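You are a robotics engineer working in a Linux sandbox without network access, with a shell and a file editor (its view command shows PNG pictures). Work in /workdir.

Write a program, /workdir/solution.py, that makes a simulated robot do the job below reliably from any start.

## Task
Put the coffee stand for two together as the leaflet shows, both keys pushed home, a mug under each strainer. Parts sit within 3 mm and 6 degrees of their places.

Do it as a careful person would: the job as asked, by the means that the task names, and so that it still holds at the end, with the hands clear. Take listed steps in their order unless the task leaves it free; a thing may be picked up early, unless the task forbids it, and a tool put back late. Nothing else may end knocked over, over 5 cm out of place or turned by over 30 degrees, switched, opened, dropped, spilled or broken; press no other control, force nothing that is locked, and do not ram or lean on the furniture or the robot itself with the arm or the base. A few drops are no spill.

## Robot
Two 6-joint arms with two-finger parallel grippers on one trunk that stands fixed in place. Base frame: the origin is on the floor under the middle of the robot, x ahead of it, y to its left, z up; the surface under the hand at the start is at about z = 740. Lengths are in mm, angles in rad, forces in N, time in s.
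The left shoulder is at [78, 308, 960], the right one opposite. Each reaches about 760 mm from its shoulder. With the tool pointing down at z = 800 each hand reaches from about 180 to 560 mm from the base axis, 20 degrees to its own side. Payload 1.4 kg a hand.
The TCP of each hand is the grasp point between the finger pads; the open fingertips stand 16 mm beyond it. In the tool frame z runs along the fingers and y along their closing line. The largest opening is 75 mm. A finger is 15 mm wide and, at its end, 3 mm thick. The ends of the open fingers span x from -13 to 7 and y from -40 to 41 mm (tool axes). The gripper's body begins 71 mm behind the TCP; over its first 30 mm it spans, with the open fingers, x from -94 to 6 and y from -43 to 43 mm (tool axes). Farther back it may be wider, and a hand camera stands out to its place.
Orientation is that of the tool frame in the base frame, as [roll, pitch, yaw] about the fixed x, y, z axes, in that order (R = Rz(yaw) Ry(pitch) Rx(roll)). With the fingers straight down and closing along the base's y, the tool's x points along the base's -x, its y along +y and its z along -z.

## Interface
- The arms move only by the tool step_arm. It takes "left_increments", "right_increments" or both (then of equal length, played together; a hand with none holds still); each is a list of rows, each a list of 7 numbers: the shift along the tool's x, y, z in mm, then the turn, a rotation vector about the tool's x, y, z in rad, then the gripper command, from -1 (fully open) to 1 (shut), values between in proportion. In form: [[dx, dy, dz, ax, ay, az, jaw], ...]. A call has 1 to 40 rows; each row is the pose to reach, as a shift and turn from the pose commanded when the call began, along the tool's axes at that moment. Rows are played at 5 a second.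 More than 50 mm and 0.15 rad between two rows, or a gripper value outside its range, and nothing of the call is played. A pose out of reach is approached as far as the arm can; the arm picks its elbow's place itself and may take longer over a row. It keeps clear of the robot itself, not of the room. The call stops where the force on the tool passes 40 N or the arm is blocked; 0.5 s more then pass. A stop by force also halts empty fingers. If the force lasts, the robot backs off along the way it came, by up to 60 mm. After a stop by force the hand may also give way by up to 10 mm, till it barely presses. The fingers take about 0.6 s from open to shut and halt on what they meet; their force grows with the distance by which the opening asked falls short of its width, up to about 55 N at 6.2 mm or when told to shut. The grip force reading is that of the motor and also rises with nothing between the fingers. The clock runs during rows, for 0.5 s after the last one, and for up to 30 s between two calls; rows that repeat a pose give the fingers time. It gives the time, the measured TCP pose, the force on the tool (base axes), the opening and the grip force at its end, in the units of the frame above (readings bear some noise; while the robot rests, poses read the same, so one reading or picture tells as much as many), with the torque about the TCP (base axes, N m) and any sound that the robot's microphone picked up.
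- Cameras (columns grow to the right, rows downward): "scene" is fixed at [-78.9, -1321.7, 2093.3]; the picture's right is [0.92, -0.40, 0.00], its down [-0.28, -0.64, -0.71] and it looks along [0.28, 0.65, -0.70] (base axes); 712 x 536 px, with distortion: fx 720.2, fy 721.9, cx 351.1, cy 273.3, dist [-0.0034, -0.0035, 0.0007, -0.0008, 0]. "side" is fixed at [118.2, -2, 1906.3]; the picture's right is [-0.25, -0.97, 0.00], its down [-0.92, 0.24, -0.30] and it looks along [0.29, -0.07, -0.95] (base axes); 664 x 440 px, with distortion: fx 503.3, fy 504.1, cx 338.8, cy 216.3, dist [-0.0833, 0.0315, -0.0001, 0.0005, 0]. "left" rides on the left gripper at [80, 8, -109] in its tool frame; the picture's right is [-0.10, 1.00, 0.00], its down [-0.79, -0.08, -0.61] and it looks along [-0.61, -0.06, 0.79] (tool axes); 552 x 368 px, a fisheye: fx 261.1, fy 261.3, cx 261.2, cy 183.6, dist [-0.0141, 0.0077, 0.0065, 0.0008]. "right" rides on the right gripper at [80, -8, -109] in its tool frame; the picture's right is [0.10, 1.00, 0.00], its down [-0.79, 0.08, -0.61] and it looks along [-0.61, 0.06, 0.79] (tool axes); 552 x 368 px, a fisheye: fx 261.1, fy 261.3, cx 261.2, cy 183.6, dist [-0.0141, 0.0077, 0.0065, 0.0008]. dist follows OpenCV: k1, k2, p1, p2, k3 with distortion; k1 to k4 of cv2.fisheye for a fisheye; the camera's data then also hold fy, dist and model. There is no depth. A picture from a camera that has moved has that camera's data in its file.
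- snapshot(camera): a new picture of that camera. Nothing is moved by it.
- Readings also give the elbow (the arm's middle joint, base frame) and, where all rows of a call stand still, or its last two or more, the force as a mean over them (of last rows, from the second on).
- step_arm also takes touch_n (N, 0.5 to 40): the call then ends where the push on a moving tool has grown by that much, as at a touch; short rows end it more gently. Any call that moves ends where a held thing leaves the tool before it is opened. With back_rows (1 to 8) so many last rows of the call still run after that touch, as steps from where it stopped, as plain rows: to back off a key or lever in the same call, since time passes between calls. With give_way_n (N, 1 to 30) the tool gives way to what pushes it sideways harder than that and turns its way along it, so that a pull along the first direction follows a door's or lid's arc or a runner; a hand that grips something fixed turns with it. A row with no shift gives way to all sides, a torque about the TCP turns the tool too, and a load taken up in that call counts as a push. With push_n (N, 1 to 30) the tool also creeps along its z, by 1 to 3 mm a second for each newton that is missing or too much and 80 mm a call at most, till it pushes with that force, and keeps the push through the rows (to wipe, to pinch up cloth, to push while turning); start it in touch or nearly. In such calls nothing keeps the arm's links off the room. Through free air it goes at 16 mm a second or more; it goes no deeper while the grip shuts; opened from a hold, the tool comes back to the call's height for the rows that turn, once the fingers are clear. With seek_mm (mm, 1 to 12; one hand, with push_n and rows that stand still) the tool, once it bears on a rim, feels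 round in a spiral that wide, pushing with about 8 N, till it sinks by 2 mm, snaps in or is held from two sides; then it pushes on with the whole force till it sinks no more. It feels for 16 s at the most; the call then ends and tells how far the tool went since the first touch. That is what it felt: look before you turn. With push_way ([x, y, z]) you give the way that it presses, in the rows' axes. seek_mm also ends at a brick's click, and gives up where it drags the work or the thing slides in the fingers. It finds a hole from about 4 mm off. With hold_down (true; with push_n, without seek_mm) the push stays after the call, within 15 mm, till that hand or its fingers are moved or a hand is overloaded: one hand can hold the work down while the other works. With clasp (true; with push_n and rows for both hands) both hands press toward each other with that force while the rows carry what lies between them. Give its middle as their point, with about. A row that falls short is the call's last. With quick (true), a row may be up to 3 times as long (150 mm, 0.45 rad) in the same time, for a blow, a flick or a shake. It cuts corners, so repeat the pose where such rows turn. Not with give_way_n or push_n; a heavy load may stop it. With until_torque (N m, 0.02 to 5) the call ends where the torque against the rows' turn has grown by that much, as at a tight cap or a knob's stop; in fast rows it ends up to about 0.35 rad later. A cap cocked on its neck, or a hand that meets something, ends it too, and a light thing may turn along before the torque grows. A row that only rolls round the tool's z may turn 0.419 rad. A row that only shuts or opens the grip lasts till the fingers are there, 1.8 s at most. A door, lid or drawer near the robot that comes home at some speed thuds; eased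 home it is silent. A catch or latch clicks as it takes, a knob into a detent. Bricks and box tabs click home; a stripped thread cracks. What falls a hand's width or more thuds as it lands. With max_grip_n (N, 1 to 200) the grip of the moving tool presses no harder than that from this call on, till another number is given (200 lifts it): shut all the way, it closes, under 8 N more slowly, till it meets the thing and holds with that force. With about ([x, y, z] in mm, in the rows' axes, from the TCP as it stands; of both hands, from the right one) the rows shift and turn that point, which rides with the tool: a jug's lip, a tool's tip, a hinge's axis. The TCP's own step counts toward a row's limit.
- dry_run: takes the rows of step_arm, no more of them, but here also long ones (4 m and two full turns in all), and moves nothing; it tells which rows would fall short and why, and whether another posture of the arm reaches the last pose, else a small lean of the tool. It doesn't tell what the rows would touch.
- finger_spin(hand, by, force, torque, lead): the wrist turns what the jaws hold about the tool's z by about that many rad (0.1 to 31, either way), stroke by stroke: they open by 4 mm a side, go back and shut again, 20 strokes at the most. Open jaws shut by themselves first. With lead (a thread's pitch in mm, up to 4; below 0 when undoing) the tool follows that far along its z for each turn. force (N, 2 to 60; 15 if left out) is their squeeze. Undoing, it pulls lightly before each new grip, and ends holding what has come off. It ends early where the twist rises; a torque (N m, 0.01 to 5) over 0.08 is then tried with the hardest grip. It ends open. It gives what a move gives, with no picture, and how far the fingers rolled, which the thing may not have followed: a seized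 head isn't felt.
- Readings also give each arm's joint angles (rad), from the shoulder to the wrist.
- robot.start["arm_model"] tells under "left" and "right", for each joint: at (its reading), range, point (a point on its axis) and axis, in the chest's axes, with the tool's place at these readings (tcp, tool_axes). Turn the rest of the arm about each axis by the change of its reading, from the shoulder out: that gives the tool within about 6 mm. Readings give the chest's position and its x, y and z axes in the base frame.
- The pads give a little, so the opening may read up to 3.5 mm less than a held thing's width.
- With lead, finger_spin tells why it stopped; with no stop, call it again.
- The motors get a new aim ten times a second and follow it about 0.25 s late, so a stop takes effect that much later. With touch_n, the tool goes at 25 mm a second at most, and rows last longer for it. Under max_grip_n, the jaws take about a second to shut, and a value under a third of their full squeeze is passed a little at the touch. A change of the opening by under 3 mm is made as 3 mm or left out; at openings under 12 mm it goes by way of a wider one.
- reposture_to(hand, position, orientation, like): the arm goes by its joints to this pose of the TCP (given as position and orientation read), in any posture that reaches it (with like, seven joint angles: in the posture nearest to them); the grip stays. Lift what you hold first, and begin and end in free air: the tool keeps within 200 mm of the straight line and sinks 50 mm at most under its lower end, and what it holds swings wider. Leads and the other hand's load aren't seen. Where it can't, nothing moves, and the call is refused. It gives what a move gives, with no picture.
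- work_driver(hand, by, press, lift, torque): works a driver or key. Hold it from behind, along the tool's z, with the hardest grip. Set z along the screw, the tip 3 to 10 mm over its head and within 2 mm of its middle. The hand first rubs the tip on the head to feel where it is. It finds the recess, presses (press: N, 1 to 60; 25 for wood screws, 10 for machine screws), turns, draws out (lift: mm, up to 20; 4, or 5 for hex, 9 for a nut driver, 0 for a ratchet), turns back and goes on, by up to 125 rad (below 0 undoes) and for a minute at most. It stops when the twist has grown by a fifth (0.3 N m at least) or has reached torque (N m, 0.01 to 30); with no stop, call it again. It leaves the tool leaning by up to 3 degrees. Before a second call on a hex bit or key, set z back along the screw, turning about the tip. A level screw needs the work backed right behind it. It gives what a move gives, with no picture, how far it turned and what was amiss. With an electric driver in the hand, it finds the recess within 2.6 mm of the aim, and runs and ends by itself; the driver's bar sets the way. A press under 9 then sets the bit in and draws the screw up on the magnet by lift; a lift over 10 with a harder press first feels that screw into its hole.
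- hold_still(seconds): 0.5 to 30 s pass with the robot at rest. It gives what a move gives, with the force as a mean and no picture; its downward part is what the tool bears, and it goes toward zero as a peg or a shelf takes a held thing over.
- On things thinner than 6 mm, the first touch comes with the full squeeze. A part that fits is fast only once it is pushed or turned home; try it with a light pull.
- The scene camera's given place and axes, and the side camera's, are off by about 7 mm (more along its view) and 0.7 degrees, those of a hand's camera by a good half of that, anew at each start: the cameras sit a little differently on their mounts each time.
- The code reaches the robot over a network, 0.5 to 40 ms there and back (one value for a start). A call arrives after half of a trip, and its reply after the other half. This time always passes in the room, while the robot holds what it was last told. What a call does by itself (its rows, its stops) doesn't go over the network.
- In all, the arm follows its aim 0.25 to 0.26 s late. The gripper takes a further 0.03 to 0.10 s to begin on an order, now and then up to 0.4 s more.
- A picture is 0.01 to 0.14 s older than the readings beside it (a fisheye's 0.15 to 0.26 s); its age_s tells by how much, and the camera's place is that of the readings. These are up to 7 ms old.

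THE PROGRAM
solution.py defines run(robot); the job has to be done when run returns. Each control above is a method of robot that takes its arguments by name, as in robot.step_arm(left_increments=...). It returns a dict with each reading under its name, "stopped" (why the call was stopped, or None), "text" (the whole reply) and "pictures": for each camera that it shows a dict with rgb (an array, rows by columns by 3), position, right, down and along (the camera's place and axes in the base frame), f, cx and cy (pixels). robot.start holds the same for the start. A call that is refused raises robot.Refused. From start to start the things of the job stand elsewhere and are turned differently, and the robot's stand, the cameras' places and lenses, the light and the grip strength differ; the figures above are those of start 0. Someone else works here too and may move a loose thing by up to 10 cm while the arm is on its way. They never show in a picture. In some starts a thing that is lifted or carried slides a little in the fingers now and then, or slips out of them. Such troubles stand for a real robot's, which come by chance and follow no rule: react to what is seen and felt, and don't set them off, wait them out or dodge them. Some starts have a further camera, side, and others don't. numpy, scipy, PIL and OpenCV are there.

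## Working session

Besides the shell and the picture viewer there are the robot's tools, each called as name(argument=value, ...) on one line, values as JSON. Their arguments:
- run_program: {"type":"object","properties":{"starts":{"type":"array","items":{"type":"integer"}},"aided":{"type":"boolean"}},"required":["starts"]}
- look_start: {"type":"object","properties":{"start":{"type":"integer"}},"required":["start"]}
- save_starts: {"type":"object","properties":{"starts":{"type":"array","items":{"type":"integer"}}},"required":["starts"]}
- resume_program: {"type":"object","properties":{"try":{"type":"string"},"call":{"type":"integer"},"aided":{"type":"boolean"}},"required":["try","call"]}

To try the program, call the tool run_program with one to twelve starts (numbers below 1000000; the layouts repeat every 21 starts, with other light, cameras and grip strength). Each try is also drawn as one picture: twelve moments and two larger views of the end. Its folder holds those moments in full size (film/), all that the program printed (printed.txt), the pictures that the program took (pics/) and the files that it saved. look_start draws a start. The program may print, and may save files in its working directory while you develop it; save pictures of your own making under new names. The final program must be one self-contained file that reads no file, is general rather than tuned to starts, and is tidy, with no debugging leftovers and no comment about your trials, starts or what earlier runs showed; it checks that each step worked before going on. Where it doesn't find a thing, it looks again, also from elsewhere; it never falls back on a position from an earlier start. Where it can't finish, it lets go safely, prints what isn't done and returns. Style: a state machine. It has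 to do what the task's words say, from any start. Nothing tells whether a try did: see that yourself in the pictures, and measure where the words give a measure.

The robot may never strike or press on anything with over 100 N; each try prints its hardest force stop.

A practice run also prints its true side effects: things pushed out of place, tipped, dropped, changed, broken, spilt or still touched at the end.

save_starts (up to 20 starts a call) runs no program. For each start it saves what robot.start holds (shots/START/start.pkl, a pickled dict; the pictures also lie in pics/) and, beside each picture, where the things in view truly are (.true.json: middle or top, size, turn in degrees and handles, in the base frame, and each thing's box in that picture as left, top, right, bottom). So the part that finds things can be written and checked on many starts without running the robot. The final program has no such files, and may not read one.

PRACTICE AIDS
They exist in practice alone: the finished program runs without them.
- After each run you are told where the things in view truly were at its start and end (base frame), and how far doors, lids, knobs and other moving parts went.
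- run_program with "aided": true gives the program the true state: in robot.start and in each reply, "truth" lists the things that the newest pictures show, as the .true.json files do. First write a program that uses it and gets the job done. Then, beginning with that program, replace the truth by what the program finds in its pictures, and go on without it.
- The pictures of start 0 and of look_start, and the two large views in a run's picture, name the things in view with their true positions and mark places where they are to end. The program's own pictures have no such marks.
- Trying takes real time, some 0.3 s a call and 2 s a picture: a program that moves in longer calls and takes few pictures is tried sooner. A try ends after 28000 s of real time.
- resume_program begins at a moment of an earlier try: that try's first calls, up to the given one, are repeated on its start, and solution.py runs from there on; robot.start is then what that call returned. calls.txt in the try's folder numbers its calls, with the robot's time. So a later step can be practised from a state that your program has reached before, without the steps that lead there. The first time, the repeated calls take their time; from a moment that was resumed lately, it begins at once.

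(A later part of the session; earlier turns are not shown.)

```bash
cd /workdir; cat src/g_plan.py; cat dev/tail.py; cat dev/mk.sh
```

```text
# ------------------------------------------------------------------------------------------------- planning

FAR, ARM_MARGIN = 30.0, 20.0


class Scene:
    """What an arm has to keep clear of: the table, shapes at their poses, and balls."""

    def __init__(self, things, balls=()):
        self.shapes = [(thing.shape, thing.pose) for thing in things] + [(TRUNK, pose())]
        self.balls, self.floor, self.leeway = balls, TABLE, 0.0

    def clearance(self, balls):
        """The free room round each ball, as far as FAR."""
        centres, radii = balls[..., :3].reshape(-1, 3), balls[..., 3].ravel()
        room = np.minimum(centres[:, Z] - self.floor, FAR + radii)
        for shape, placed in self.shapes:
            corners, near = carry(placed, shape.corners), np.arange(len(centres))
            middle, half = (corners.max(0) + corners.min(0)) / 2, np.ptp(corners, axis=0) / 2
            for axis in (Y, X, Z):
                near = near[np.abs(centres[near, axis] - middle[axis]) < half[axis] + room[near]]
            room[near] = np.minimum(room[near], shape.distance(carry(inverse(placed), centres[near])))
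        if len(self.balls):
            room = np.minimum(room, (cdist(centres, self.balls[:, :3]) - self.balls[:, 3]).min(1))
        return (room - radii).reshape(balls.shape[:-1])


def posture_costs(linkage, scene, tools, in_hand):
    """How awkward poses of the tool are, by the room left to joints, fingers and arm; infinite where there is none."""
    angles, room = linkage.reach(tools)
    costs = np.full(len(tools), np.inf)
    good = np.flatnonzero(room > 0.05 - 0.035 * scene.leeway)
    for some in np.array_split(good, len(good) // 1000 + 1) if len(good) else ():
        balls = arm_balls(linkage.hand, angles[some], in_hand[some] if in_hand.ndim == 3 else in_hand)
        clearance = scene.clearance(place_balls(linkage.stance, balls))
        fingers, rest = clearance[:, :len(FINGER_BALLS)].min(1), clearance[:, len(FINGER_BALLS):].min(1)
        cost = 0.1 / room[some].clip(0.03) + 2 / fingers.clip(1, 7) + 10 / rest.clip(1, 25)
        costs[some] = np.where((fingers > 1.5 - scene.leeway) & (rest > 6 - 4 * scene.leeway), cost, np.inf)
    return costs


def route(limb, scene, goal, margin, stride):
    """True joint angles, close together, from where the arm is to the goal, with the clearance at each; or None.

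    The way keeps a margin, except near its ends, and prefers legs that are shorter than the stride.
    """
    linkage, in_hand = limb.linkage, limb.hand_and_load()

    def measure(angles):
        return scene.clearance(place_balls(linkage.stance, arm_balls(limb.hand, angles, in_hand))).min(-1)

    ends = np.array([linkage.true_angles, goal])
    tools, spare = forward(limb.hand, ends)[0], measure(ends)

    def wanted(angles):
        away = length(forward(limb.hand, angles)[0][:, None, :3, 3] - tools[:, :3, 3])
        return np.minimum((spare - 2 + 0.15 * away).min(1), margin)

    raised = flat(shift(*grid((0, -50, -110), (-50, 0, 50), (30, 70, 130, 200)))[:, None] @ tools)
    raised, room = backward(limb.hand, raised)
    folded = np.repeat(ends, 18, 0)
    folded[:, 1:4] = np.tile(np.radians(np.transpose(grid((-20, 5, 30), (60, 100, 140), (20, 70)))), (2, 1))
    nodes = loft(ends, raised[room > 0.1], folded)
    pairs = nodes[RANDOM.integers(len(nodes), size=(2, 150))]
    mixed = pairs[0] + RANDOM.random((150, 6)) * (pairs[1] - pairs[0]) + RANDOM.normal(size=(150, 6)) * 0.25
    nodes = loft(nodes, mixed.clip(LOWEST + [0, 0.2, 0.5, 0.2, 0.3, 0.1], HIGHEST - [0, 0.2, 0.3, 0.2, 0.3, 0.1]))
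    nodes = nodes[measure(nodes) > wanted(nodes)]
    travel = cdist(*[nodes * [450, 450, 350, 260, 220, 130]] * 2)
    weights, checked = travel * (1 + travel / stride) + 30, {}
    while len(checked) < 250:
        _, parents = dijkstra(weights, indices=1, return_predecessors=True)
        if parents[0] < 0:
            break
        legs, at = [], 0
        while at != 1:
            leg = at, parents[at]
            if leg not in checked:
                angles = np.linspace(*nodes[list(leg)], int(travel[leg] / 14) + 2)[1:]
                checked[leg] = angles, measure(angles)
                if (checked[leg][1] < wanted(angles)).any():
                    weights[leg] = weights[leg[::-1]] = np.inf
                    break
            legs.append(checked[leg])
            at = parents[at]
        else:
            return tuple(map(np.concatenate, zip(*legs)))
    return None


@dataclass
class Move:
    """A hand takes a part by a grasp to a goal: its seat, a stop on the way, or the other hand's grasp."""
    cost: float
    hand: str
    grasp: Grasps
    ending: str
    goal: np.ndarray
    taker: Grasps = None


def exit_costs(linkage, scene, tools, grasps):
    """For grasps at these poses: the cost of the first of the EXITS that is free, and which one that is."""
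    costs, chosen = np.full(len(tools), np.inf), np.zeros(len(tools), int)
    for index, way in enumerate(EXITS):
        left = np.flatnonzero((costs > 2 + 0.1 * index) & grasps.exits[:, index])
        worst = np.zeros(len(left))
        for share in (1, 0.6, 0.25):
            balls = hand_balls(linkage.hand, grasps.openings[left])
            worst = np.maximum(worst, posture_costs(linkage, scene, tools[left] @ pose(share * way), balls))
            better = worst + 0.1 * index < costs[left]
            left, worst = left[better], worst[better]
        costs[left], chosen[left] = worst + 0.1 * index, index
    return costs, chosen


def shortlist(costs, count):
    """Marks a varied choice of the cheaper ones among finite costs."""
    chosen = np.argsort(costs + RANDOM.exponential(2, costs.shape), None)[:count]
    return np.isin(np.arange(costs.size), chosen).reshape(costs.shape) & np.isfinite(costs)


class Planner:
    """Finds the first move of the cheapest chain that takes a part from where it is to one of some seats."""
    STOP, HAND_OVER = 2.5, 3.0

    def __init__(self, world, part, scene, avoided=()):
        self.world, self.part, self.kind, self.scene = world, part, part.kind, scene
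        self.grasps = self.kind.grasps
        holder = world.holder(part)
        if holder:
            self.grasps += replace(holder.grasp, tools=inverse(part.frame.local))[None]
            self.taking = np.full((2, len(self.grasps)), np.inf)
            self.taking[HANDS.index(holder.hand), -1] = 0
        else:
            self.taking = self.costs(part.pose[None], (0, 0, world.lift(part)))[0]
            if scene.leeway and part.kind.mass < 0.05 and np.isfinite(self.taking).sum() < 4:
                self.grasps += self.slanted()
                self.taking = self.costs(part.pose[None], (0, 0, world.lift(part)))[0]
            self.taking += 8 / max(1, np.isfinite(self.taking).sum())  # a few grasps only are easily lost
        for hand, tool in avoided:
            distance, angle = apart(self.grasps.tools, tool)
            self.taking[HANDS.index(hand), (distance < 15) & (angle < 20)] += 2

    def slanted(self):
        """More grasps of a light part that lies at the limit of reach."""
        found = self.grasps[:0]
        for hand in HANDS * 12:
            grasps = self.kind.slanted(30000)
            tools, linkage = self.part.pose @ grasps.tools, self.world.limbs[hand].linkage
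            near = np.flatnonzero(linkage.reach(tools)[1] > 0)[:4000]
            costs = posture_costs(linkage, self.scene, tools[near], hand_balls(hand, grasps.openings[near]))
            found += self.kind.free(grasps[near[np.isfinite(costs)]])
            if len(found) > 300:
                break
        return found

    def costs(self, placements, way, wanted=True):
        """For each placement, hand and grasp: the cost of coming in open and of leaving along a way, or back."""
        result = np.full((len(placements), 2, len(self.grasps)), np.inf, np.float32)
        for side, hand in enumerate(HANDS):
            linkage = self.world.limbs[hand].linkage
            place, index = np.nonzero(np.broadcast_to(wanted, result.shape)[:, side])
            tools = placements[place] @ self.grasps.tools[index]
            ways, worst = np.broadcast_to(way, (len(placements), 3))[place], np.zeros(len(place))
            left = np.flatnonzero(linkage.reach(tools)[1] > 0)
            for share in (0, 1, 0.4) if np.any(way) else (0,):
                balls = hand_balls(hand, (self.grasps.widths if share else self.grasps.openings)[index[left]])
                cost = posture_costs(linkage, self.scene, pose(share * ways[left]) @ tools[left], balls)
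                worst[left] = np.maximum(worst[left], cost)
                left = left[np.isfinite(cost)]
            leaving = exit_costs(linkage, self.scene, tools[left], self.grasps[index[left]])[0]
            result[place[left], side, index[left]] = np.maximum(worst[left], leaving)
        return result + np.float32(self.grasps.costs)

    def cheapest(self, costs, goals, ending):
        total = costs + self.taking
        goal, side, grasp = np.unravel_index(total.argmin(), total.shape)
        return Move(total.min(), HANDS[side], self.grasps[grasp], ending, goals[goal])

    def plan(self, seats, stops, stop_first=False):
        """The first move, or None. Stops are places where the part can be put down and taken anew."""
        twins = self.kind.twins[:1] if len(self.kind.twins) > 2 else self.kind.twins
        seats = flat(seats[:, None] @ self.kind.twins)
        ways = seats[:, :3, :3] @ self.kind.entry
        direct = self.costs(seats, ways, shortlist(self.taking, 300 if len(twins) < len(self.kind.twins) else 9999))
        best = self.cheapest(direct + (np.inf if stop_first else 0), seats, "seat")
        if best.cost <= self.taking.min() + self.STOP + 3.5:
            return best if np.isfinite(best.cost) else None
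        some = slice(None, None, len(self.kind.twins) // len(twins))
        to_go = self.costs(seats[some], ways[some]).min(0)
        moves = [] if stop_first else [best, self.hand_over(self.taking, to_go)[0]]
        for extra in (0, 250):
            if extra:
                to_go = np.minimum(to_go, self.hand_over(np.zeros(to_go.shape), to_go, 120)[1])
            via = self.by_stops(stops, to_go, extra)
            moves += [self.cheapest(via, stops, "stop")] if len(stops) else []
            if extra:
                onward = np.minimum(via.min(0, initial=np.inf), np.inf if stop_first else to_go)
                moves.append(self.hand_over(self.taking, onward)[0])
            if any(np.isfinite(move.cost) for move in moves):
                return min(moves, key=lambda move: move.cost)
        return None

    def by_stops(self, stops, to_go, extra):
        """For each stop, hand and grasp: the cost of putting the part down there and going on, by more stops or not."""
        wanted = shortlist(self.taking, 70) | shortlist(to_go, 70) | shortlist(np.zeros(to_go.shape), extra)
        stopping = self.costs(stops, (0, 0, self.world.lift(self.part)), wanted)
        for _ in range(3):
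            via = stopping + (stopping + to_go).min((1, 2))[:, None, None] + self.STOP
            to_go = np.minimum(to_go, via.min(0, initial=np.inf))
        return via

    def hand_over(self, so_far, to_go, count=40):
        """The cheapest move that passes the part, in the air, from grasps with these costs so far to grasps with
        these still to go; and for each giving grasp the cost of going on in that way."""
        best, grasps, onward = Move(np.inf, "", None, "hand", None), self.grasps, np.full(to_go.shape, np.inf)
        spots = shift(*grid((300, 380), (-110, 0, 110), (1000, 1080)))
        goals = spots[RANDOM.integers(len(spots), size=300)] @ pose(axes=Rotation.random(300, RANDOM).as_matrix())
        goals = goals @ pose(-self.kind.shape.middle)
        goals = goals[self.scene.clearance(place_balls(goals, self.kind.shape.skin)).min(1) > 25]
        for side, hand in enumerate(HANDS):
            givers, takers = np.flatnonzero(shortlist(so_far[side], count)), np.flatnonzero(shortlist(to_go[1 - side], 40))
            if not len(givers) or not len(takers):
                continue
            giving = place_balls(grasps.tools[givers], hand_balls(hand, grasps.openings[givers]))
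            taking = place_balls(grasps.tools[takers], hand_balls(OTHER[hand], grasps.openings[takers]))
            gaps = np.array([gap_between(balls, taking) for balls in giving])
            wanted = np.zeros(to_go.shape, bool)
            wanted[side, givers], wanted[1 - side, takers] = gaps.max(1) > 10, gaps.max(0) > 10
            costs = self.costs(goals, (0, 0, 0), wanted)
            total = ((costs[:, side] + so_far[side])[:, givers, None] + self.HAND_OVER
                     + (costs[:, 1 - side] + to_go[1 - side])[:, None, takers]
                     + np.where(gaps > 10, 20 / gaps.clip(1, 40), np.inf))
            onward[side, givers] = total.min((0, 2))
            for index in np.argsort(total, None)[:200]:
                goal, giver, taker = np.unravel_index(index, total.shape)
                move = Move(total.flat[index], hand, grasps[givers[giver]], "hand", goals[goal], grasps[takers[taker]])
                if move.cost < best.cost and self.arms_apart(move):
                    best = move
        return best, onward

    def arms_apart(self, move):
        """Whether the arms keep clear of each other while the one comes in for a part and the other leaves it."""
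        def balls(hand, grasp, share):
            linkage = self.world.limbs[hand].linkage
            angles = linkage.reach(move.goal @ grasp.tools @ pose(share * EXITS[grasp.exits.argmax()]))[0]
            return place_balls(linkage.stance, arm_balls(hand, angles, hand_balls(hand, grasp.openings)))

        for first, second in ((0, 0), (0, 0.5), (0, 1), (0.5, 0), (1, 0)):
            giving, taking = balls(move.hand, move.grasp, first), balls(OTHER[move.hand], move.taker, second)
            rest = len(FINGER_BALLS)
            if gap_between(giving, taking) < 10 or gap_between(giving[rest:], taking[rest:]) < 30:
                return False
        return True


def gap_between(balls, others):
    """The least gap between some balls and each stack of others."""
    gaps = cdist(others[..., :3].reshape(-1, 3), balls[:, :3]) - balls[:, 3]
    return (gaps.min(1).reshape(others.shape[:-1]) - others[..., 3]).min(-1)


def vantages(world, hand, scene, points, beside=None):
    """Poses of the tool, best first, from which its camera shows some points; if asked, across another's view."""
    limb, middle, size = world.limbs[hand], points.mean(0), length(np.ptp(points, axis=0))
    yaw, pitch, roll, way = grid(np.arange(0, 360, 20), (0, 20, 40, 60, 80), (-90, -45, 0, 45, 90), (50, 100, 160, 230))
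    tools = pointing(middle, yaw, pitch, roll) @ shift(-35, 0, -way)
    in_hand = hand_balls(hand, 75.0) + [0, 0, 0, 12]
    costs = posture_costs(limb.linkage, scene, tools, in_hand) + np.abs(way - 50 - size / 4) / 60
    eyes = (tools @ limb.camera.local)[:, :3, 3]
    sights = unit(eyes - middle)
    costs += 2 * np.abs(sights[:, Z] - (0.8 if beside is None else 0.5)) + RANDOM.random(len(costs)) * 0.7
    if beside is not None:
        costs += 4 * np.abs(sights @ unit(beside - middle)) ** 2
    best = np.argsort(costs)[:min(60, np.isfinite(costs).sum())]
    shapes = Scene(world.present()).shapes
    blockers, points = Blockers(shapes, world.limbs[OTHER[hand]].balls()), RANDOM.permutation(points)[:60]
    hidden = np.array([blockers.hide(eyes[index], points + 25 * sights[index]).mean() for index in best])
    return tools[best[np.argsort(costs[best] + 5 * hidden)]]


# ===== development tail (not part of the final program) =====
import os, pickle, sys, time, traceback
os.environ.setdefault("OMP_NUM_THREADS", "1")
np.set_printoptions(precision=1, suppress=True, linewidth=170)
_G = globals()
_SH = {id(v): k for k, v in _G.items() if isinstance(v, Shape)}
_SH.update({id(f): ("F", i) for i, f in enumerate(FINGERS)})

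class _P(pickle.Pickler):
    def persistent_id(self, o):
        if isinstance(o, type) and _G.get(o.__name__) is o and o.__module__ == Shape.__module__: return ("cls", o.__name__)
        if isinstance(o, Shape): return ("shape", _SH[id(o)])
        if isinstance(o, Kind): return ("kind", o.name)
        if isinstance(o, Spy): return ("robot",)
class _U(pickle.Unpickler):
    robot = None
    def persistent_load(self, p):
        if p[0] == "cls": return _G[p[1]]
        if p[0] == "shape": return _G[p[1]] if isinstance(p[1], str) else FINGERS[p[1][1]]
        if p[0] == "kind": return KINDS[p[1]]
        return self.robot
def load_state(f, robot=None):
    u = _U(open(f, "rb")); u.robot = robot; return u.load()

_LOG = None
def log(*a):
    global _LOG
    _LOG = _LOG or open("log.txt", "a"); print(*a, file=_LOG, flush=True)

class Spy:
    def __init__(s, robot, n=0):
        s.r, s.n, s.start, s.Refused, s.clock, s.truth, s.calls = robot, n, robot.start, robot.Refused, 0, {}, open("calls.pkl", "ab")
    def __getattr__(s, name):
        def f(**k):
            r = getattr(s.r, name)(**k); s.n += 1; s.last = r; s.clock = r.get("clock", s.clock)
            if name == "step_arm":
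                h = "left" if "left_increments" in k else "right"; rows = np.array(k[h + "_increments"])
                odd = r["stopped"] or "as far as" in r["text"] or "sound" in r["text"] or "hear" in r["text"] or len(k) > 1
                log(f"  #{s.n} {s.clock:.1f} {h[0]} n{len(rows)} d{rows[-1,:3]} p{np.array(r[h+'_position'])} F{np.array(r[h+'_contact_force'])} g{r[h+'_finger_gap']} {r[h+'_gripper_force']}", {a: b for a, b in k.items() if "incr" not in a} or "", ("\n!! " + str(r["stopped"]) + " | " + " ".join(l for l in r["text"].splitlines() if not l.startswith(("left_", "right_", "chest", "clock")))) if odd else "")
            pickle.dump((s.n, name, k, {a: b for a, b in r.items() if a != "pictures"}), s.calls); s.calls.flush()
            return r
        return f

_NAMES = {'stand base': 'base', 'top board': 'board', 'wooden key': 'key', 'painted crest': 'crest', 'drip dish': 'dish', 'blue enamel mug': 'mug', 'strainer cone': 'strainer', 'stand post': 'post'}
def draw(world, view, sc=2):
    im = cv2.resize(np.ascontiguousarray((255 * (view.rgb / 230).clip(0, 1) ** .7).astype('uint8')[..., ::-1]), None, fx=sc, fy=sc, interpolation=cv2.INTER_CUBIC)
    bl = world.blockers(view.frame); C = inverse(view.frame.pose)
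    for t in [t for t in world.present() if t.shape.clear] + [t for t in view.fits if t.name == "finger"]:
        e = visible_edges(view, t.shape, C @ t.pose, bl(t), 3); u = view.pixels(carry(C @ t.pose, e.points)); f = view.fits.get(t)
        col = (255, 255, 0) if f is None else (0, 255, 0) if f.quality > GOOD_FIT else (255, 0, 255)
        for a in u: cv2.circle(im, tuple(np.round(((a + .5) * sc - .5) * 16).astype(int)), 7, col, -1, cv2.LINE_AA, 4)
        if f and len(u): cv2.putText(im, f'{f.quality:.2f}', tuple((u.mean(0) * sc).astype(int)), 0, .45, (0, 255, 255), 1)
    return im
def degs(t): return np.r_[t[:3], np.degrees(t[3:])]

_look, _enter, _plan = Assembly.look, Assembly.enter, Assembly.plan
def _dlook(self, camera, *a, **k):
    w = self.world; before = {t: (t.status, t.pose) for t in w.things}; b0 = self.base.pose; t0 = time.time()
    os.makedirs("ck", exist_ok=True); os.makedirs("ov", exist_ok=True)
    if DUMP: _P(open(f"ck/look{self.robot.n + 1 + (camera in HANDS and not w.still):04d}.pkl", "wb")).dump((self, camera))
    view = _look(self, camera, *a, **k)
    if DUMP: pickle.dump(self.robot.last["pictures"][camera], open(f"ck/pic{self.robot.n:04d}.pkl", "wb"))
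    txt = " ".join(f"{t.name[:3]}:{f.quality:.2f}/{f.points}" for t, f in view.fits.items())
    chg = " ".join(f"{t.name}:{before[t][0]}>{t.status}" if before[t][0] != t.status else f"{t.name}~{apart(inverse(b0) @ before[t][1], inverse(self.base.pose) @ t.pose)[0]:.0f}" for t in w.things if before[t][0] != t.status or t.status != "missing" and apart(inverse(b0) @ before[t][1], inverse(self.base.pose) @ t.pose)[0] > 4)
    log(f"LOOK #{self.robot.n} {camera} {time.time() - t0:.1f}s", txt, "|", chg)
    p = self.part
    if p is not None and p.status != "missing":
        rel = inverse(self.base.pose) @ p.pose; rows = adjoint(inverse(p.pose)) @ (p.frame.jacobian() - self.base.frame.jacobian())
        line = f"     {p.name} {p.status} in base {degs(to_twist(rel))} sd {np.array2string(degs(np.sqrt(np.diag(w.belief.about(rows)))), precision=2)}"
        if p.status == "held": line += f" off grasp {degs(to_twist(inverse(w.holder(p).grasp.tools) @ inverse(p.frame.local)))}"
        log(line)
    tr = self.robot.last.get("truth"); tr = tr if isinstance(tr, list) else (tr or {}).get("things", [])
    for t in tr:
        if _NAMES.get(t["name"]) == "base": self.robot.truth["base"] = t
    if p is not None and p.status != "missing" and "base" in self.robot.truth:
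        b = self.robot.truth["base"]; B = pose([*b["centre"][:2], 740]) @ turn(Z, b["yaw"])
        if B[:3, 1] @ self.base.pose[:3, 1] < 0: B = B @ turn(Z, 180)
        mine = carry(inverse(self.base.pose) @ p.pose, [p.shape.middle])[0]
        c = [(carry(inverse(B), [t["centre"]])[0], t) for t in tr if _NAMES.get(t["name"]) == p.name]
        if c:
            at, t = min(c, key=lambda e: length(e[0] - mine))
            log(f"     TRUTH {at} yaw {(t['yaw'] - b['yaw'] + 180) % 360 - 180} tilt {t['tilt']} est-truth {mine - at} base {b['centre'][:2]} {b['yaw']}")
    cv2.imwrite(f"ov/{self.robot.n:04d}.jpg", draw(w, view), [1, 88])
    return view
def _denter(self, state):
    os.makedirs("ck", exist_ok=True)
    _P(open(f"ck/{self.robot.n:04d}_{state.__name__}.pkl", "wb")).dump((self, state.__name__))
    log(f"STATE #{self.robot.n} t={self.robot.clock:.0f} real={time.time() - _T0:.0f} {state.__name__} {self.part.name if self.part else ''}")
    if STOP_AT and STOP_AT(self, state.__name__): return None
    try: return _enter(self, state)
    except Trouble as e: log("TROUBLE", e); raise
    except Exception: log("TROUBLE crash"); log(traceback.format_exc()); raise
def _dplan(self, part, *a, **k):
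    t0 = time.time(); m = _plan(self, part, *a, **k)
    log(f"PLAN {part.name} {time.time() - t0:.1f}s", m and f"{m.hand} w{m.grasp.widths:.0f} tcp{m.grasp.tools[:3, 3]} z{np.array2string(m.grasp.tools[:3, 2], precision=2)} > {m.ending} {m.goal[:3, 3]} cost {m.cost:.1f}")
    return m
Assembly.look, Assembly.enter, Assembly.plan = _dlook, _denter, _dplan
RESUME, STOP_AT, DUMP, EXPERIMENT, _T0 = None, None, True, None, time.time()

def run(robot):
    try:
        if RESUME:
            spy = Spy(robot, int(os.path.basename(RESUME)[:4])); machine, state = load_state(RESUME, spy)
            for a in machine.arms.values(): a.__dict__.setdefault("goal", None)
            if "left_position" in robot.start: machine.world.read(robot.start)
            if EXPERIMENT: return EXPERIMENT(machine)
            machine.run(getattr(machine, state))
        else: Assembly(Spy(robot)).run()
    except Exception:
        log(traceback.format_exc()); print(traceback.format_exc()[-100:])
    log(f"END real={time.time() - _T0:.0f}")
START = int(os.getcwd().split("start")[-1]) if "start" in os.getcwd() else -1
def skip(*names):
    global STEPS
    STEPS = tuple(s for s in STEPS if s[0] not in names) + tuple(s for s in STEPS if s[0] in names)
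def limit(seconds, troubles=6):
    global STOP_AT
    Assembly.PATIENCE = troubles
    STOP_AT = lambda m, s: time.time() - _T0 > seconds
def drops(*names):
    todo, _play = list(names), Arm.play
    def play(arm, aims):
        p = arm.limb.held
        if p and p.name in todo and len(aims) >= 7 and sys._getframe(2).f_code.co_name in ("bring", "hand_over"):
            todo.remove(p.name); k = int(RANDOM.integers(3, max(4, len(aims) // 2 + 1))); log("DROP", p.name, "at row", k, "of", len(aims), (aims[k] @ p.frame.local)[:3, 3])
            gaps = np.zeros(len(aims) + 3); gaps[k:k + 3] = min(75, arm.limb.gap + 12)
            arm.send(np.concatenate([aims, aims[-1:], aims[-1:], aims[-1:]]), gaps); return arm.rest()
        return _play(arm, aims)
    Arm.play = play
#!/bin/bash
# mk.sh final            -> solution.py without tail
# mk.sh [python lines]   -> solution.py with dev tail; extra lines (RESUME=..., STOP_AT=...) or @file appended
cd /workdir; cat src/[a-y]_*.py > solution.py
if [ "$1" != final ]; then cat dev/tail.py >> solution.py
for a in "$@"; do if [[ $a == @* ]]; then cat "${a:1}" >> solution.py; else echo "$a" >> solution.py; fi; done; fi
python3 -c "import ast;ast.parse(open('/workdir/solution.py').read())"
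```

```bash
cd /workdir; cat src/a_geometry.py src/b_shapes.py
```

```text
"""Puts the coffee stand for two together, in the order that its leaflet shows.

The parts are known by their shapes. Their outlines are fitted to the pictures, and a Kalman filter draws from
these fits where the parts are and how far the arms and cameras are off their readings. A planner picks the
grasps, with a set-down or a hand-over where one grasp can't take a part to its place. A state machine carries
the plan out and checks every step. Lengths are in mm; poses are 4 x 4 matrices, often in stacks.
"""
import itertools
from dataclasses import dataclass, replace
from functools import cached_property, partial

import cv2
import numpy as np
from scipy.sparse.csgraph import dijkstra
from scipy.spatial import ConvexHull
from scipy.spatial.distance import cdist
from scipy.spatial.transform import Rotation

HANDS = ("left", "right")
OTHER = {"left": "right", "right": "left"}
TABLE = 740.0
X, Y, Z = 0, 1, 2
DOWN = np.array([0, 0, -1.0])
RANDOM = np.random.default_rng(0)


# ---------------------------------------------------------------------------------------------------- poses

def pose(place=(0, 0, 0), axes=np.eye(3)):
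    place, axes = np.asarray(place, float), np.asarray(axes, float)
    matrix = np.zeros(np.broadcast_shapes(place.shape[:-1], axes.shape[:-2]) + (4, 4))
    matrix[..., :3, :3], matrix[..., :3, 3], matrix[..., 3, 3] = axes, place, 1
    return matrix


def rotation(axis, angle):
    i, j = (axis + 1) % 3, (axis + 2) % 3
    matrix = np.zeros(np.shape(angle) + (3, 3))
    matrix[..., axis, axis] = 1
    matrix[..., i, i] = matrix[..., j, j] = np.cos(angle)
    matrix[..., j, i], matrix[..., i, j] = np.sin(angle), -np.sin(angle)
    return matrix


def shift(x=0, y=0, z=0):
    return pose(np.stack(np.broadcast_arrays(x, y, z), -1))


def turn(axis, degrees):
    return pose(axes=rotation(axis, np.radians(degrees)))


def inverse(matrix):
    axes = matrix[..., :3, :3].swapaxes(-1, -2)
    return pose(-(axes @ matrix[..., :3, 3:])[..., 0], axes)


def carry(matrix, points):
    """The points as each pose of the stack places them."""
    return np.asarray(points, float) @ matrix[..., :3, :3].swapaxes(-1, -2) + matrix[..., None, :3, 3]


def from_twist(twist):
    twist = np.array(twist, float)
    return pose(twist[..., :3], Rotation.from_rotvec(twist[..., 3:]).as_matrix())


def to_twist(matrix):
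    return np.concatenate([matrix[..., :3, 3], Rotation.from_matrix(matrix[..., :3, :3]).as_rotvec()], -1)


def adjoint(matrix):
    """Turns a small twist about a frame's own axes into one about the base frame's."""
    axes, result = matrix[:3, :3], np.zeros((6, 6))
    result[:3, :3] = result[3:, 3:] = axes
    result[:3, 3:] = np.cross(matrix[:3, 3], axes.T).T
    return result


def apart(first, second):
    """The distance and the angle, in degrees, between two poses."""
    step = inverse(first) @ second
    cosine = (np.trace(step[..., :3, :3], axis1=-2, axis2=-1) - 1) / 2
    return length(step[..., :3, 3]), np.degrees(np.arccos(cosine.clip(-1, 1)))


def length(vectors):
    return np.linalg.norm(vectors, axis=-1)


def unit(vectors):
    return vectors / np.maximum(length(vectors), 1e-9)[..., None]


def spread(millimetres, degrees):
    return np.r_[np.broadcast_to(millimetres, 3), np.radians(np.broadcast_to(degrees, 3))]


def grid(*ranges):
    return [values.ravel() for values in np.meshgrid(*ranges, indexing="ij")]


def flat(poses):
    return poses.reshape(-1, 4, 4)


# ----------------------------------------------------------------------------------------------------- arms

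WAIST = {"left": np.array([60.0, 300, 960]), "right": np.array([60.0, -300, 960])}
LOWEST = np.array([-2.5, -1.536, 0.24, -1.536, -1.536, -2.059])
HIGHEST = np.array([2.5, 2.059, 3.054, 1.536, 1.536, 2.059])
SHOULDER, UPPER_ARM, FOREARM, WRIST_LINK = 20.0, 264.0, np.array([245.0, 0, 60]), 74.0
FLANGE = np.array([[0, 0, 1.0], [0, 1, 0], [-1, 0, 0]])
WRIST_TO_TCP = np.array([44, 0, 166.3])


def forward(hand, angles):
    """The tool's pose at these joint angles, and a point on each joint's axis with that axis."""
    waist, shoulder, elbow, pitch, yaw, roll = np.moveaxis(angles, -1, 0)
    plane = rotation(Z, waist)
    at_shoulder = WAIST[hand] + SHOULDER * plane[..., X]
    at_elbow = at_shoulder + UPPER_ARM * (plane @ rotation(Y, shoulder))[..., Z]
    at_pitch = at_elbow + plane @ rotation(Y, shoulder + elbow - np.pi / 2) @ FOREARM
    link = plane @ rotation(Y, shoulder + elbow + pitch - np.pi / 2)
    at_wrist = at_pitch + WRIST_LINK * link[..., X]
    axes = link @ rotation(Z, yaw) @ rotation(X, roll) @ FLANGE
    points = [np.broadcast_to(WAIST[hand], at_wrist.shape), at_shoulder, at_elbow, at_pitch, at_wrist, at_wrist]
    directions = [plane[..., Z], plane[..., Y], plane[..., Y], plane[..., Y], link[..., Z], axes[..., Z]]
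    return pose(at_wrist + axes @ WRIST_TO_TCP, axes), np.stack(points, -2), np.stack(directions, -2)


def backward(hand, tools, offset=0):
    """The joint angles for these tool poses, and the room left to the nearest limit (below 0: out of reach)."""
    wrist = tools[..., :3, 3] - tools[..., :3, :3] @ WRIST_TO_TCP - WAIST[hand]
    waist = np.arctan2(wrist[..., Y], wrist[..., X])
    axes = rotation(Z, -waist) @ tools[..., :3, :3] @ FLANGE.T
    slope = np.arctan2(-axes[..., 2, 0], axes[..., 0, 0])
    yaw, roll = np.arcsin(axes[..., 1, 0].clip(-1, 1)), np.arctan2(-axes[..., 1, 2], axes[..., 1, 1])
    out = length(wrist[..., :2]) - SHOULDER - WRIST_LINK * np.cos(slope)
    up = wrist[..., Z] + WRIST_LINK * np.sin(slope)
    span, forearm = np.hypot(out, up), length(FOREARM)
    bend = np.arccos(((span ** 2 - UPPER_ARM ** 2 - forearm ** 2) / (2 * UPPER_ARM * forearm)).clip(-1, 1))
    shoulder = np.arctan2(out, up) - np.arctan2(forearm * np.sin(bend), UPPER_ARM + forearm * np.cos(bend))
    elbow = bend + np.arctan2(FOREARM[Z], FOREARM[X])
    angles = np.stack([waist, shoulder, elbow, slope - shoulder - elbow + np.pi / 2, yaw, roll], -1)
    room = np.minimum(angles - offset - LOWEST, HIGHEST - angles + offset)
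    room[..., 2] = np.minimum(room[..., 2], (UPPER_ARM + forearm - span) / 60)
    return angles, room.min(-1)


def gravity_torques(points, directions, tool, load):
    """The torque, in N m, that the links and a load (kg, place) put on each joint."""
    masses = [(1.3, (points[1] + points[2]) / 2, 2), (1.0, (points[2] + points[3]) / 2, 3), (0.45, points[3], 3),
              (0.4, points[4], 4), (0.7, carry(tool, [[-40, 0, -110]])[0], 6), (*load, 6)]
    torques = np.zeros(6)
    for mass, place, joints in masses:
        torques[:joints] += (np.cross(place - points, [0, 0, -9.81e-3 * mass]) * directions).sum(1)[:joints]
    return torques


def pointing(place, yaw=0, pitch=0, roll=0):
    """The tool at a place: fingers down, swung up by pitch toward the direction yaw, and rolled about them."""
    return pose(place) @ turn(Z, yaw) @ turn(Y, 180 - np.asarray(pitch)) @ turn(Z, roll)


# --------------------------------------------------------------------------------------------------- shapes

def oblong(half_x, half_y, z, x=0, y=0):
    return np.array([[x + a * half_x, y + b * half_y, z] for a, b in ((-1, -1), (1, -1), (1, 1), (-1, 1))], float)


def circle(radius, z, x=0, y=0, corners=40):
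    angles = np.arange(corners) * 2 * np.pi / corners
    return np.c_[x + radius * np.cos(angles), y + radius * np.sin(angles), np.full(corners, z)]


def box(x, y, z):
    return np.array(list(itertools.product(x, y, z)), float)


def loft(*sections):
    return np.vstack(sections)


def rod(start, end, radius, corners=12):
    axis = unit(np.subtract(end, start).astype(float))
    across = unit(np.cross(axis, [0.6, 0.64, 0.48]))
    ring = circle(radius, 0, corners=corners)[:, :2] @ np.array([across, np.cross(axis, across)])
    return loft(ring + start, ring + end)


def ball(centre, radius):
    return loft(*[circle(radius * np.cos(angle), radius * np.sin(angle), corners=12)
                  for angle in np.radians(np.arange(-75, 76, 30))])[:, [X, Z, Y]] + centre


def faces(corners):
    return np.unique(ConvexHull(corners).equations.round(5), axis=0)


class Bore:
    """A hole that is cut from a rim into a shape, along a vector; it is blind or goes through."""

    def __init__(self, rim, way, through=True):
        way = np.array(way, float)
        beyond = unit(way) * 200
        self.faces = faces(loft(rim - beyond, rim + way + beyond * through))
        self.rims = [(rim, -unit(way)), (rim + way, unit(way))][:1 + through]


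class Shape:
    """Convex solids less some bores. Vague solids are in the way like the others, but show no clear edges."""

    def __init__(self, colour, solids, bores=(), vague=()):
        self.colour, self.solids, self.clear = colour, [*solids, *vague], len(solids)
        self.faces = [faces(corners) for corners in self.solids]
        self.bores = bores
        self.corners = np.vstack(self.solids)
        self.low, self.high = self.corners.min(0), self.corners.max(0)
        self.middle, self.radius = (self.low + self.high) / 2, length(self.high - self.low) / 2

    def creases(self):
        """Every edge: its ends, the normals of its two faces and the solid that it belongs to."""
        for index, corners in enumerate(self.solids):
            hull = ConvexHull(corners)
            for face, neighbours in enumerate(hull.neighbors):
                for corner, other in enumerate(neighbours):
                    normals = hull.equations[[face, other], :3]
                    if other > face and normals[0] @ normals[1] < 0.99999:
                        yield *corners[np.delete(hull.simplices[face], corner)], *normals, index
        for bore in self.bores:
            for rim, normal in bore.rims:
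                for start, end in zip(rim, np.roll(rim, 1, 0)):
                    yield start, end, normal, unit(np.cross(normal, start - end)) * np.sign(
                        np.cross(normal, start - end) @ (rim.mean(0) - start)), 0

    @cached_property
    def frame_work(self):
        """Points about 1.5 mm apart along all edges, each with its step, its two normals and its solid."""
        rows = []
        for start, end, first, second, solid in self.creases():
            count = max(1, round(length(end - start) / 1.5))
            step = (end - start) / count
            rows += [np.r_[start + (k + 0.5) * step, step, first, second, solid] for k in range(count)]
        rows = np.array(rows)
        for a, b in ((0.3, -0.15), (-0.15, 0.3)):
            rows = rows[self.distance(rows[:, :3] + a * rows[:, 6:9] + b * rows[:, 9:12]) > 0.05]
        return rows

    @cached_property
    def edges(self):
        return Edges(*np.hsplit(self.frame_work[self.frame_work[:, 12] < self.clear, :12], 4))

    @cached_property
    def skin(self):
        """Balls of no size, about 12 mm apart, that stand for the shape in tests for collisions."""
        lattice = np.stack(grid(*[np.linspace(a, b, int((b - a) / 14) + 2) for a, b in zip(self.low, self.high)]), 1)
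        points = loft(self.corners, self.frame_work[:, :3], lattice[self.distance(lattice) < 0.1])
        points = points[np.unique(np.round(points / 12), axis=0, return_index=True)[1]]
        return np.c_[points, np.zeros(len(points))]

    @cached_property
    def body(self):
        """Some points inside the first solid, whose colour the shape goes by."""
        points = RANDOM.uniform(self.solids[0].min(0), self.solids[0].max(0), (2000, 3))
        return points[self.distance(points) < -0.5][:40]

    def distance(self, points):
        """The signed distance of points from the shape; it errs on the short side."""
        def beyond(planes):
            return (points @ planes[:, :3].T + planes[:, 3]).max(-1)

        result = np.min([beyond(planes) for planes in self.faces], 0)
        for bore in self.bores:
            result = np.maximum(result, -beyond(bore.faces))
        return result

    def hides(self, eye, points, swell):
        """Which points the shape, grown by swell, hides from the eye."""
        def passage(planes, growth):
            speed = (points - eye) @ planes[:, :3].T
            share = (growth - planes[:, :3] @ eye - planes[:, 3]) / np.where(speed == 0, 1e-12, speed)
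            return np.where(speed < 0, share, 0).max(1), np.where(speed >= 0, share, 1).min(1)

        hidden = np.zeros(len(points), bool)
        gaps = [passage(bore.faces, -swell) for bore in self.bores]
        for planes in self.faces:
            enters, leaves = passage(planes, swell)
            blocked = enters < leaves
            for opens, closes in gaps:
                blocked &= (opens > enters) | (closes < leaves)
            hidden |= blocked
        return hidden


@dataclass
class Edges:
    points: np.ndarray
    steps: np.ndarray
    first: np.ndarray
    second: np.ndarray

    def __getitem__(self, chosen):
        return Edges(*(values[chosen] for values in vars(self).values()))

    def __len__(self):
        return len(self.points)

    def moved(self, by):
        axes = by[:3, :3].T
        return Edges(carry(by, self.points), self.steps @ axes, self.first @ axes, self.second @ axes)

    @staticmethod
    def joined(parts):
        return Edges(*map(np.concatenate, zip(*[vars(part).values() for part in parts])))


# Colours against the table's, in logarithms (brightness, red to green, green to blue): in glare, in shade, scatter.
COLOURS = {
    "table": ((0.5, -0.05, -0.08), (-0.9, 0.09, 0.13), 0.03),
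    "teak": ((-0.1, 0.14, -0.1), (-1.0, 0.34, 0.25), 0.045),
    "rosewood": ((-0.3, 0.1, -0.29), (-1.0, 0.55, -0.16), 0.05),
    "ebony": ((-0.7, 0.02, -0.26), (-1.6, 0.15, -0.08), 0.06),
    "clay": ((-0.1, 0.2, -0.15), (-1.1, 0.68, 0.4), 0.1),
    "red": ((-0.2, 0.65, -0.1), (-0.6, 1.15, 0.65), 0.16),
    "blue": ((-0.3, -0.2, -0.58), (-0.7, -0.7, -1.0), 0.1),
    "white": ((0.8, -0.17, -0.32), (-0.1, -0.12, -0.24), 0.04),
    "grey": ((-0.6, -0.18, -0.34), (-1.8, -0.17, -0.33), 0.04),
}

SIDES = (-1, 1)
CUP_X, POST_X, CREST_Y = 56.0, 125.0, 42.5
BASE = Shape(
    "rosewood", [box((-155, 155), (-70, 70), (0, 33))],
    [Bore(circle(36.5, 33, side * CUP_X), (0, 0, -5), through=False) for side in SIDES]
    + [Bore(oblong(6.3, 15.4, 33, side * POST_X), (0, 0, -21), through=False) for side in SIDES])
BOARD = Shape(
    "teak", [box((-105, 105), (-55, 55), (0, 14)), box((-158, 158), (-26, 26), (0, 14))],
    [Bore(circle(37, 14, side * CUP_X), (0, 0, -14)) for side in SIDES]
    + [Bore(oblong(6.5, 15.5, 14, side * POST_X), (0, 0, -14)) for side in SIDES]
    + [Bore(oblong(10.5, 4.3, 14, 0, CREST_Y), (0, 0, -14))])
POST = Shape(
    "teak", [box((-9, 9), (-25, 25), (20, 195)), loft(oblong(5, 14, 0), oblong(6, 15, 1.7), oblong(6, 15, 20)),
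             loft(oblong(6, 15, 195), oblong(6, 15, 231), oblong(4.2, 13, 234))],
    [Bore(np.array([[6, -4.3, 209], [6, 4.3, 209], [6, 4.3, 223], [6, -4.3, 223]]), (-12, 0, 0))])
KEY = Shape(
    "ebony", [box((-24, -6), (-9, 9), (0, 20)),
              loft(box((-6, 15.5), (-4, 4), (0, 12)), box([24], (-2.2, 2.2), (0, 7.3)))])
CREST = Shape(
    "red", [loft(*[box((-x, x), (-4, 4), [z]) for x, z in ((40, 12), (40, 37.5), (26, 56.3), (1, 64))]),
            loft(oblong(8.8, 3, 0), oblong(10, 4, 1.5), oblong(10, 4, 12))])
DISH = Shape("clay", [loft(circle(33.6, 0), circle(35, 16))], [Bore(circle(31.5, 16), (0, 0, -12), through=False)])
MUG_HANDLE = [ball((x, 0, z), 2.8) for x, z in ((27, 51), (43.2, 49.5), (47, 42.8), (46, 22.2), (27, 13.8))]
MUG = Shape(
    "blue", [loft(circle(27.7, 0.5), circle(27.7, 60)), loft(*map(circle, (28.1, 28.4, 28, 27.1), (59.8, 60.6, 61.4, 62))),
             *map(loft, MUG_HANDLE, MUG_HANDLE[1:])],
    [Bore(circle(25, 62), (0, 0, -59), through=False)])
STRAINER = Shape(
    "white", [loft(circle(42, 70), circle(42, 74)), rod((0, -50.5, 83.3), (0, -87, 83.3), 6.9, 16)],
    [Bore(circle(32, 74), (0, 0, -4), through=False)],
    [loft(*[circle(r, z, corners=20) for r, z in ((33, 70), (25.5, 27), (10.5, 0))])])
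RACK = Shape(
    "table", [], [Bore(circle(37, 97, side * 47.5), (0, 0, -12)) for side in SIDES],
    [box((-98, 98), (-47, 47), (85, 97)), box((-98, -86), (-47, 47), (0, 85)), box((86, 98), (-47, 47), (0, 85))])
HOLDER = Shape("table", [], [], [box((-45, 45), (5, 15), (0, 20)), box((-45, 45), (-15, -5), (0, 20)),
                                 box((-56, 56), (-15, 15), (0, 3.5))])
BATTENS = Shape("table", [], [], [box(x, (105, 205), (0, 10.5)) for x in ((-105, -95), (-18, 18), (95, 105))])
LEAFLET = Shape("white", [carry(shift(z=4.5) @ turn(X, 59), box((-210, 210), (0, 297), (-2, 0)))])
TRUNK = Shape("grey", [], [], [box((-80, 165), (-425, 425), (790, 875)), rod((-50, 0, 865), (-50, 0, 1900), 45),
                               *[rod(waist - [0, 0, 95], waist + [0, 0, 30], 55) for waist in WAIST.values()]])

# A finger as cross-sections along the tool's z: z, its span in x, and its span outward from the pad.
FINGER = np.array([[15.9, -5.1, 5.5, 0.5, 3.3], [9, -9.5, 6.3, 0.1, 4.2], [0, -18.8, 5.9, 0.5, 5.7],
                   [-18, -32.8, 7, 1.1, 9.1], [-38, -50.6, 6.9, 2.3, 18], [-50, -70, 7, 3, 22.7],
                   [-62, -90, 7, 2, 24.5]])
FINGERS = [Shape("grey", [loft(*[box(row[1:3], side * row[3:], row[:1]) for row in FINGER[k:k + 2]])
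                          for k in range(len(FINGER) - 1)]) for side in SIDES]
PALM = Shape("grey", [box((-94, 8), (-50, 50), (-95, -57))])


def string(start, end, radius, count):
    """Balls (x, y, z, radius) in a row."""
    centres = np.linspace(start, end, count, axis=-2)
    return np.concatenate([centres, np.full(centres.shape[:-1] + (1,), float(radius))], -1)


def finger_balls(side):
    rows = []
    for z, count in ((14.5, 3), (9, 4), (2, 4), (-7, 4), (-18, 4), (-32, 4), (-46, 4), (-62, 4)):
        low, high, thick = (np.interp(-z, -FINGER[:, 0], FINGER[:, k]) for k in (1, 2, 4))
        radius, low, high = thick / 2, min(low, -7), max(high, 7)
        rows.append(string([low + radius, side * radius, z], [high - radius, side * radius, z], radius, count))
    return loft(*rows)


FINGER_BALLS = loft(*map(finger_balls, SIDES))
HAND_BALLS = loft(
    *[string([x, -28, -86], [x, 28, -86], 17, 4) for x in (-78, -44, -10)],
    string([-44, 0, -112], [-44, 0, -170], 33, 3), string([0, 0, -115], [60, 0, -117], 8, 4))
CAMERA_BALL = {"left": [86, 8, -117, 18], "right": [86, -8, -117, 18]}


def hand_balls(hand, gap):
    """The gripper, for each opening, as balls in the tool's frame; its fingers come first."""
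    balls = loft(FINGER_BALLS, HAND_BALLS, CAMERA_BALL[hand])
    outward = np.zeros_like(balls)
    outward[:len(FINGER_BALLS), Y] = np.sign(FINGER_BALLS[:, Y]) / 2
    return balls + np.multiply.outer(gap, outward)


def link_balls(points, directions):
    """The arm from its shoulder to its wrist as balls, given the joints' points and axes."""
    shoulder, elbow, pitch, wrist = np.moveaxis(points[..., 1:5, :], -2, 0)
    across, up = directions[..., 1, :], directions[..., 4, :]
    knuckle = elbow + 0.057 * (pitch - elbow) + 0.231 * np.cross(pitch - elbow, across)
    return np.concatenate([string(0.35 * shoulder + 0.65 * elbow, elbow, 42, 4), string(knuckle, pitch, 37, 7),
                           string(wrist, wrist + 70 * up, 40, 3)], -2)


def place_balls(poses, balls):
    centres = carry(poses, balls[..., :3])
    return np.concatenate([centres, np.broadcast_to(balls[..., 3:], centres.shape[:-1] + (1,))], -1)


def arm_balls(hand, angles, in_hand):
    """The balls that ride with the tool, then those of the links, at these joint angles."""
    tool, points, directions = forward(hand, angles)
    return np.concatenate([place_balls(tool, in_hand), link_balls(points, directions)], -2)
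```

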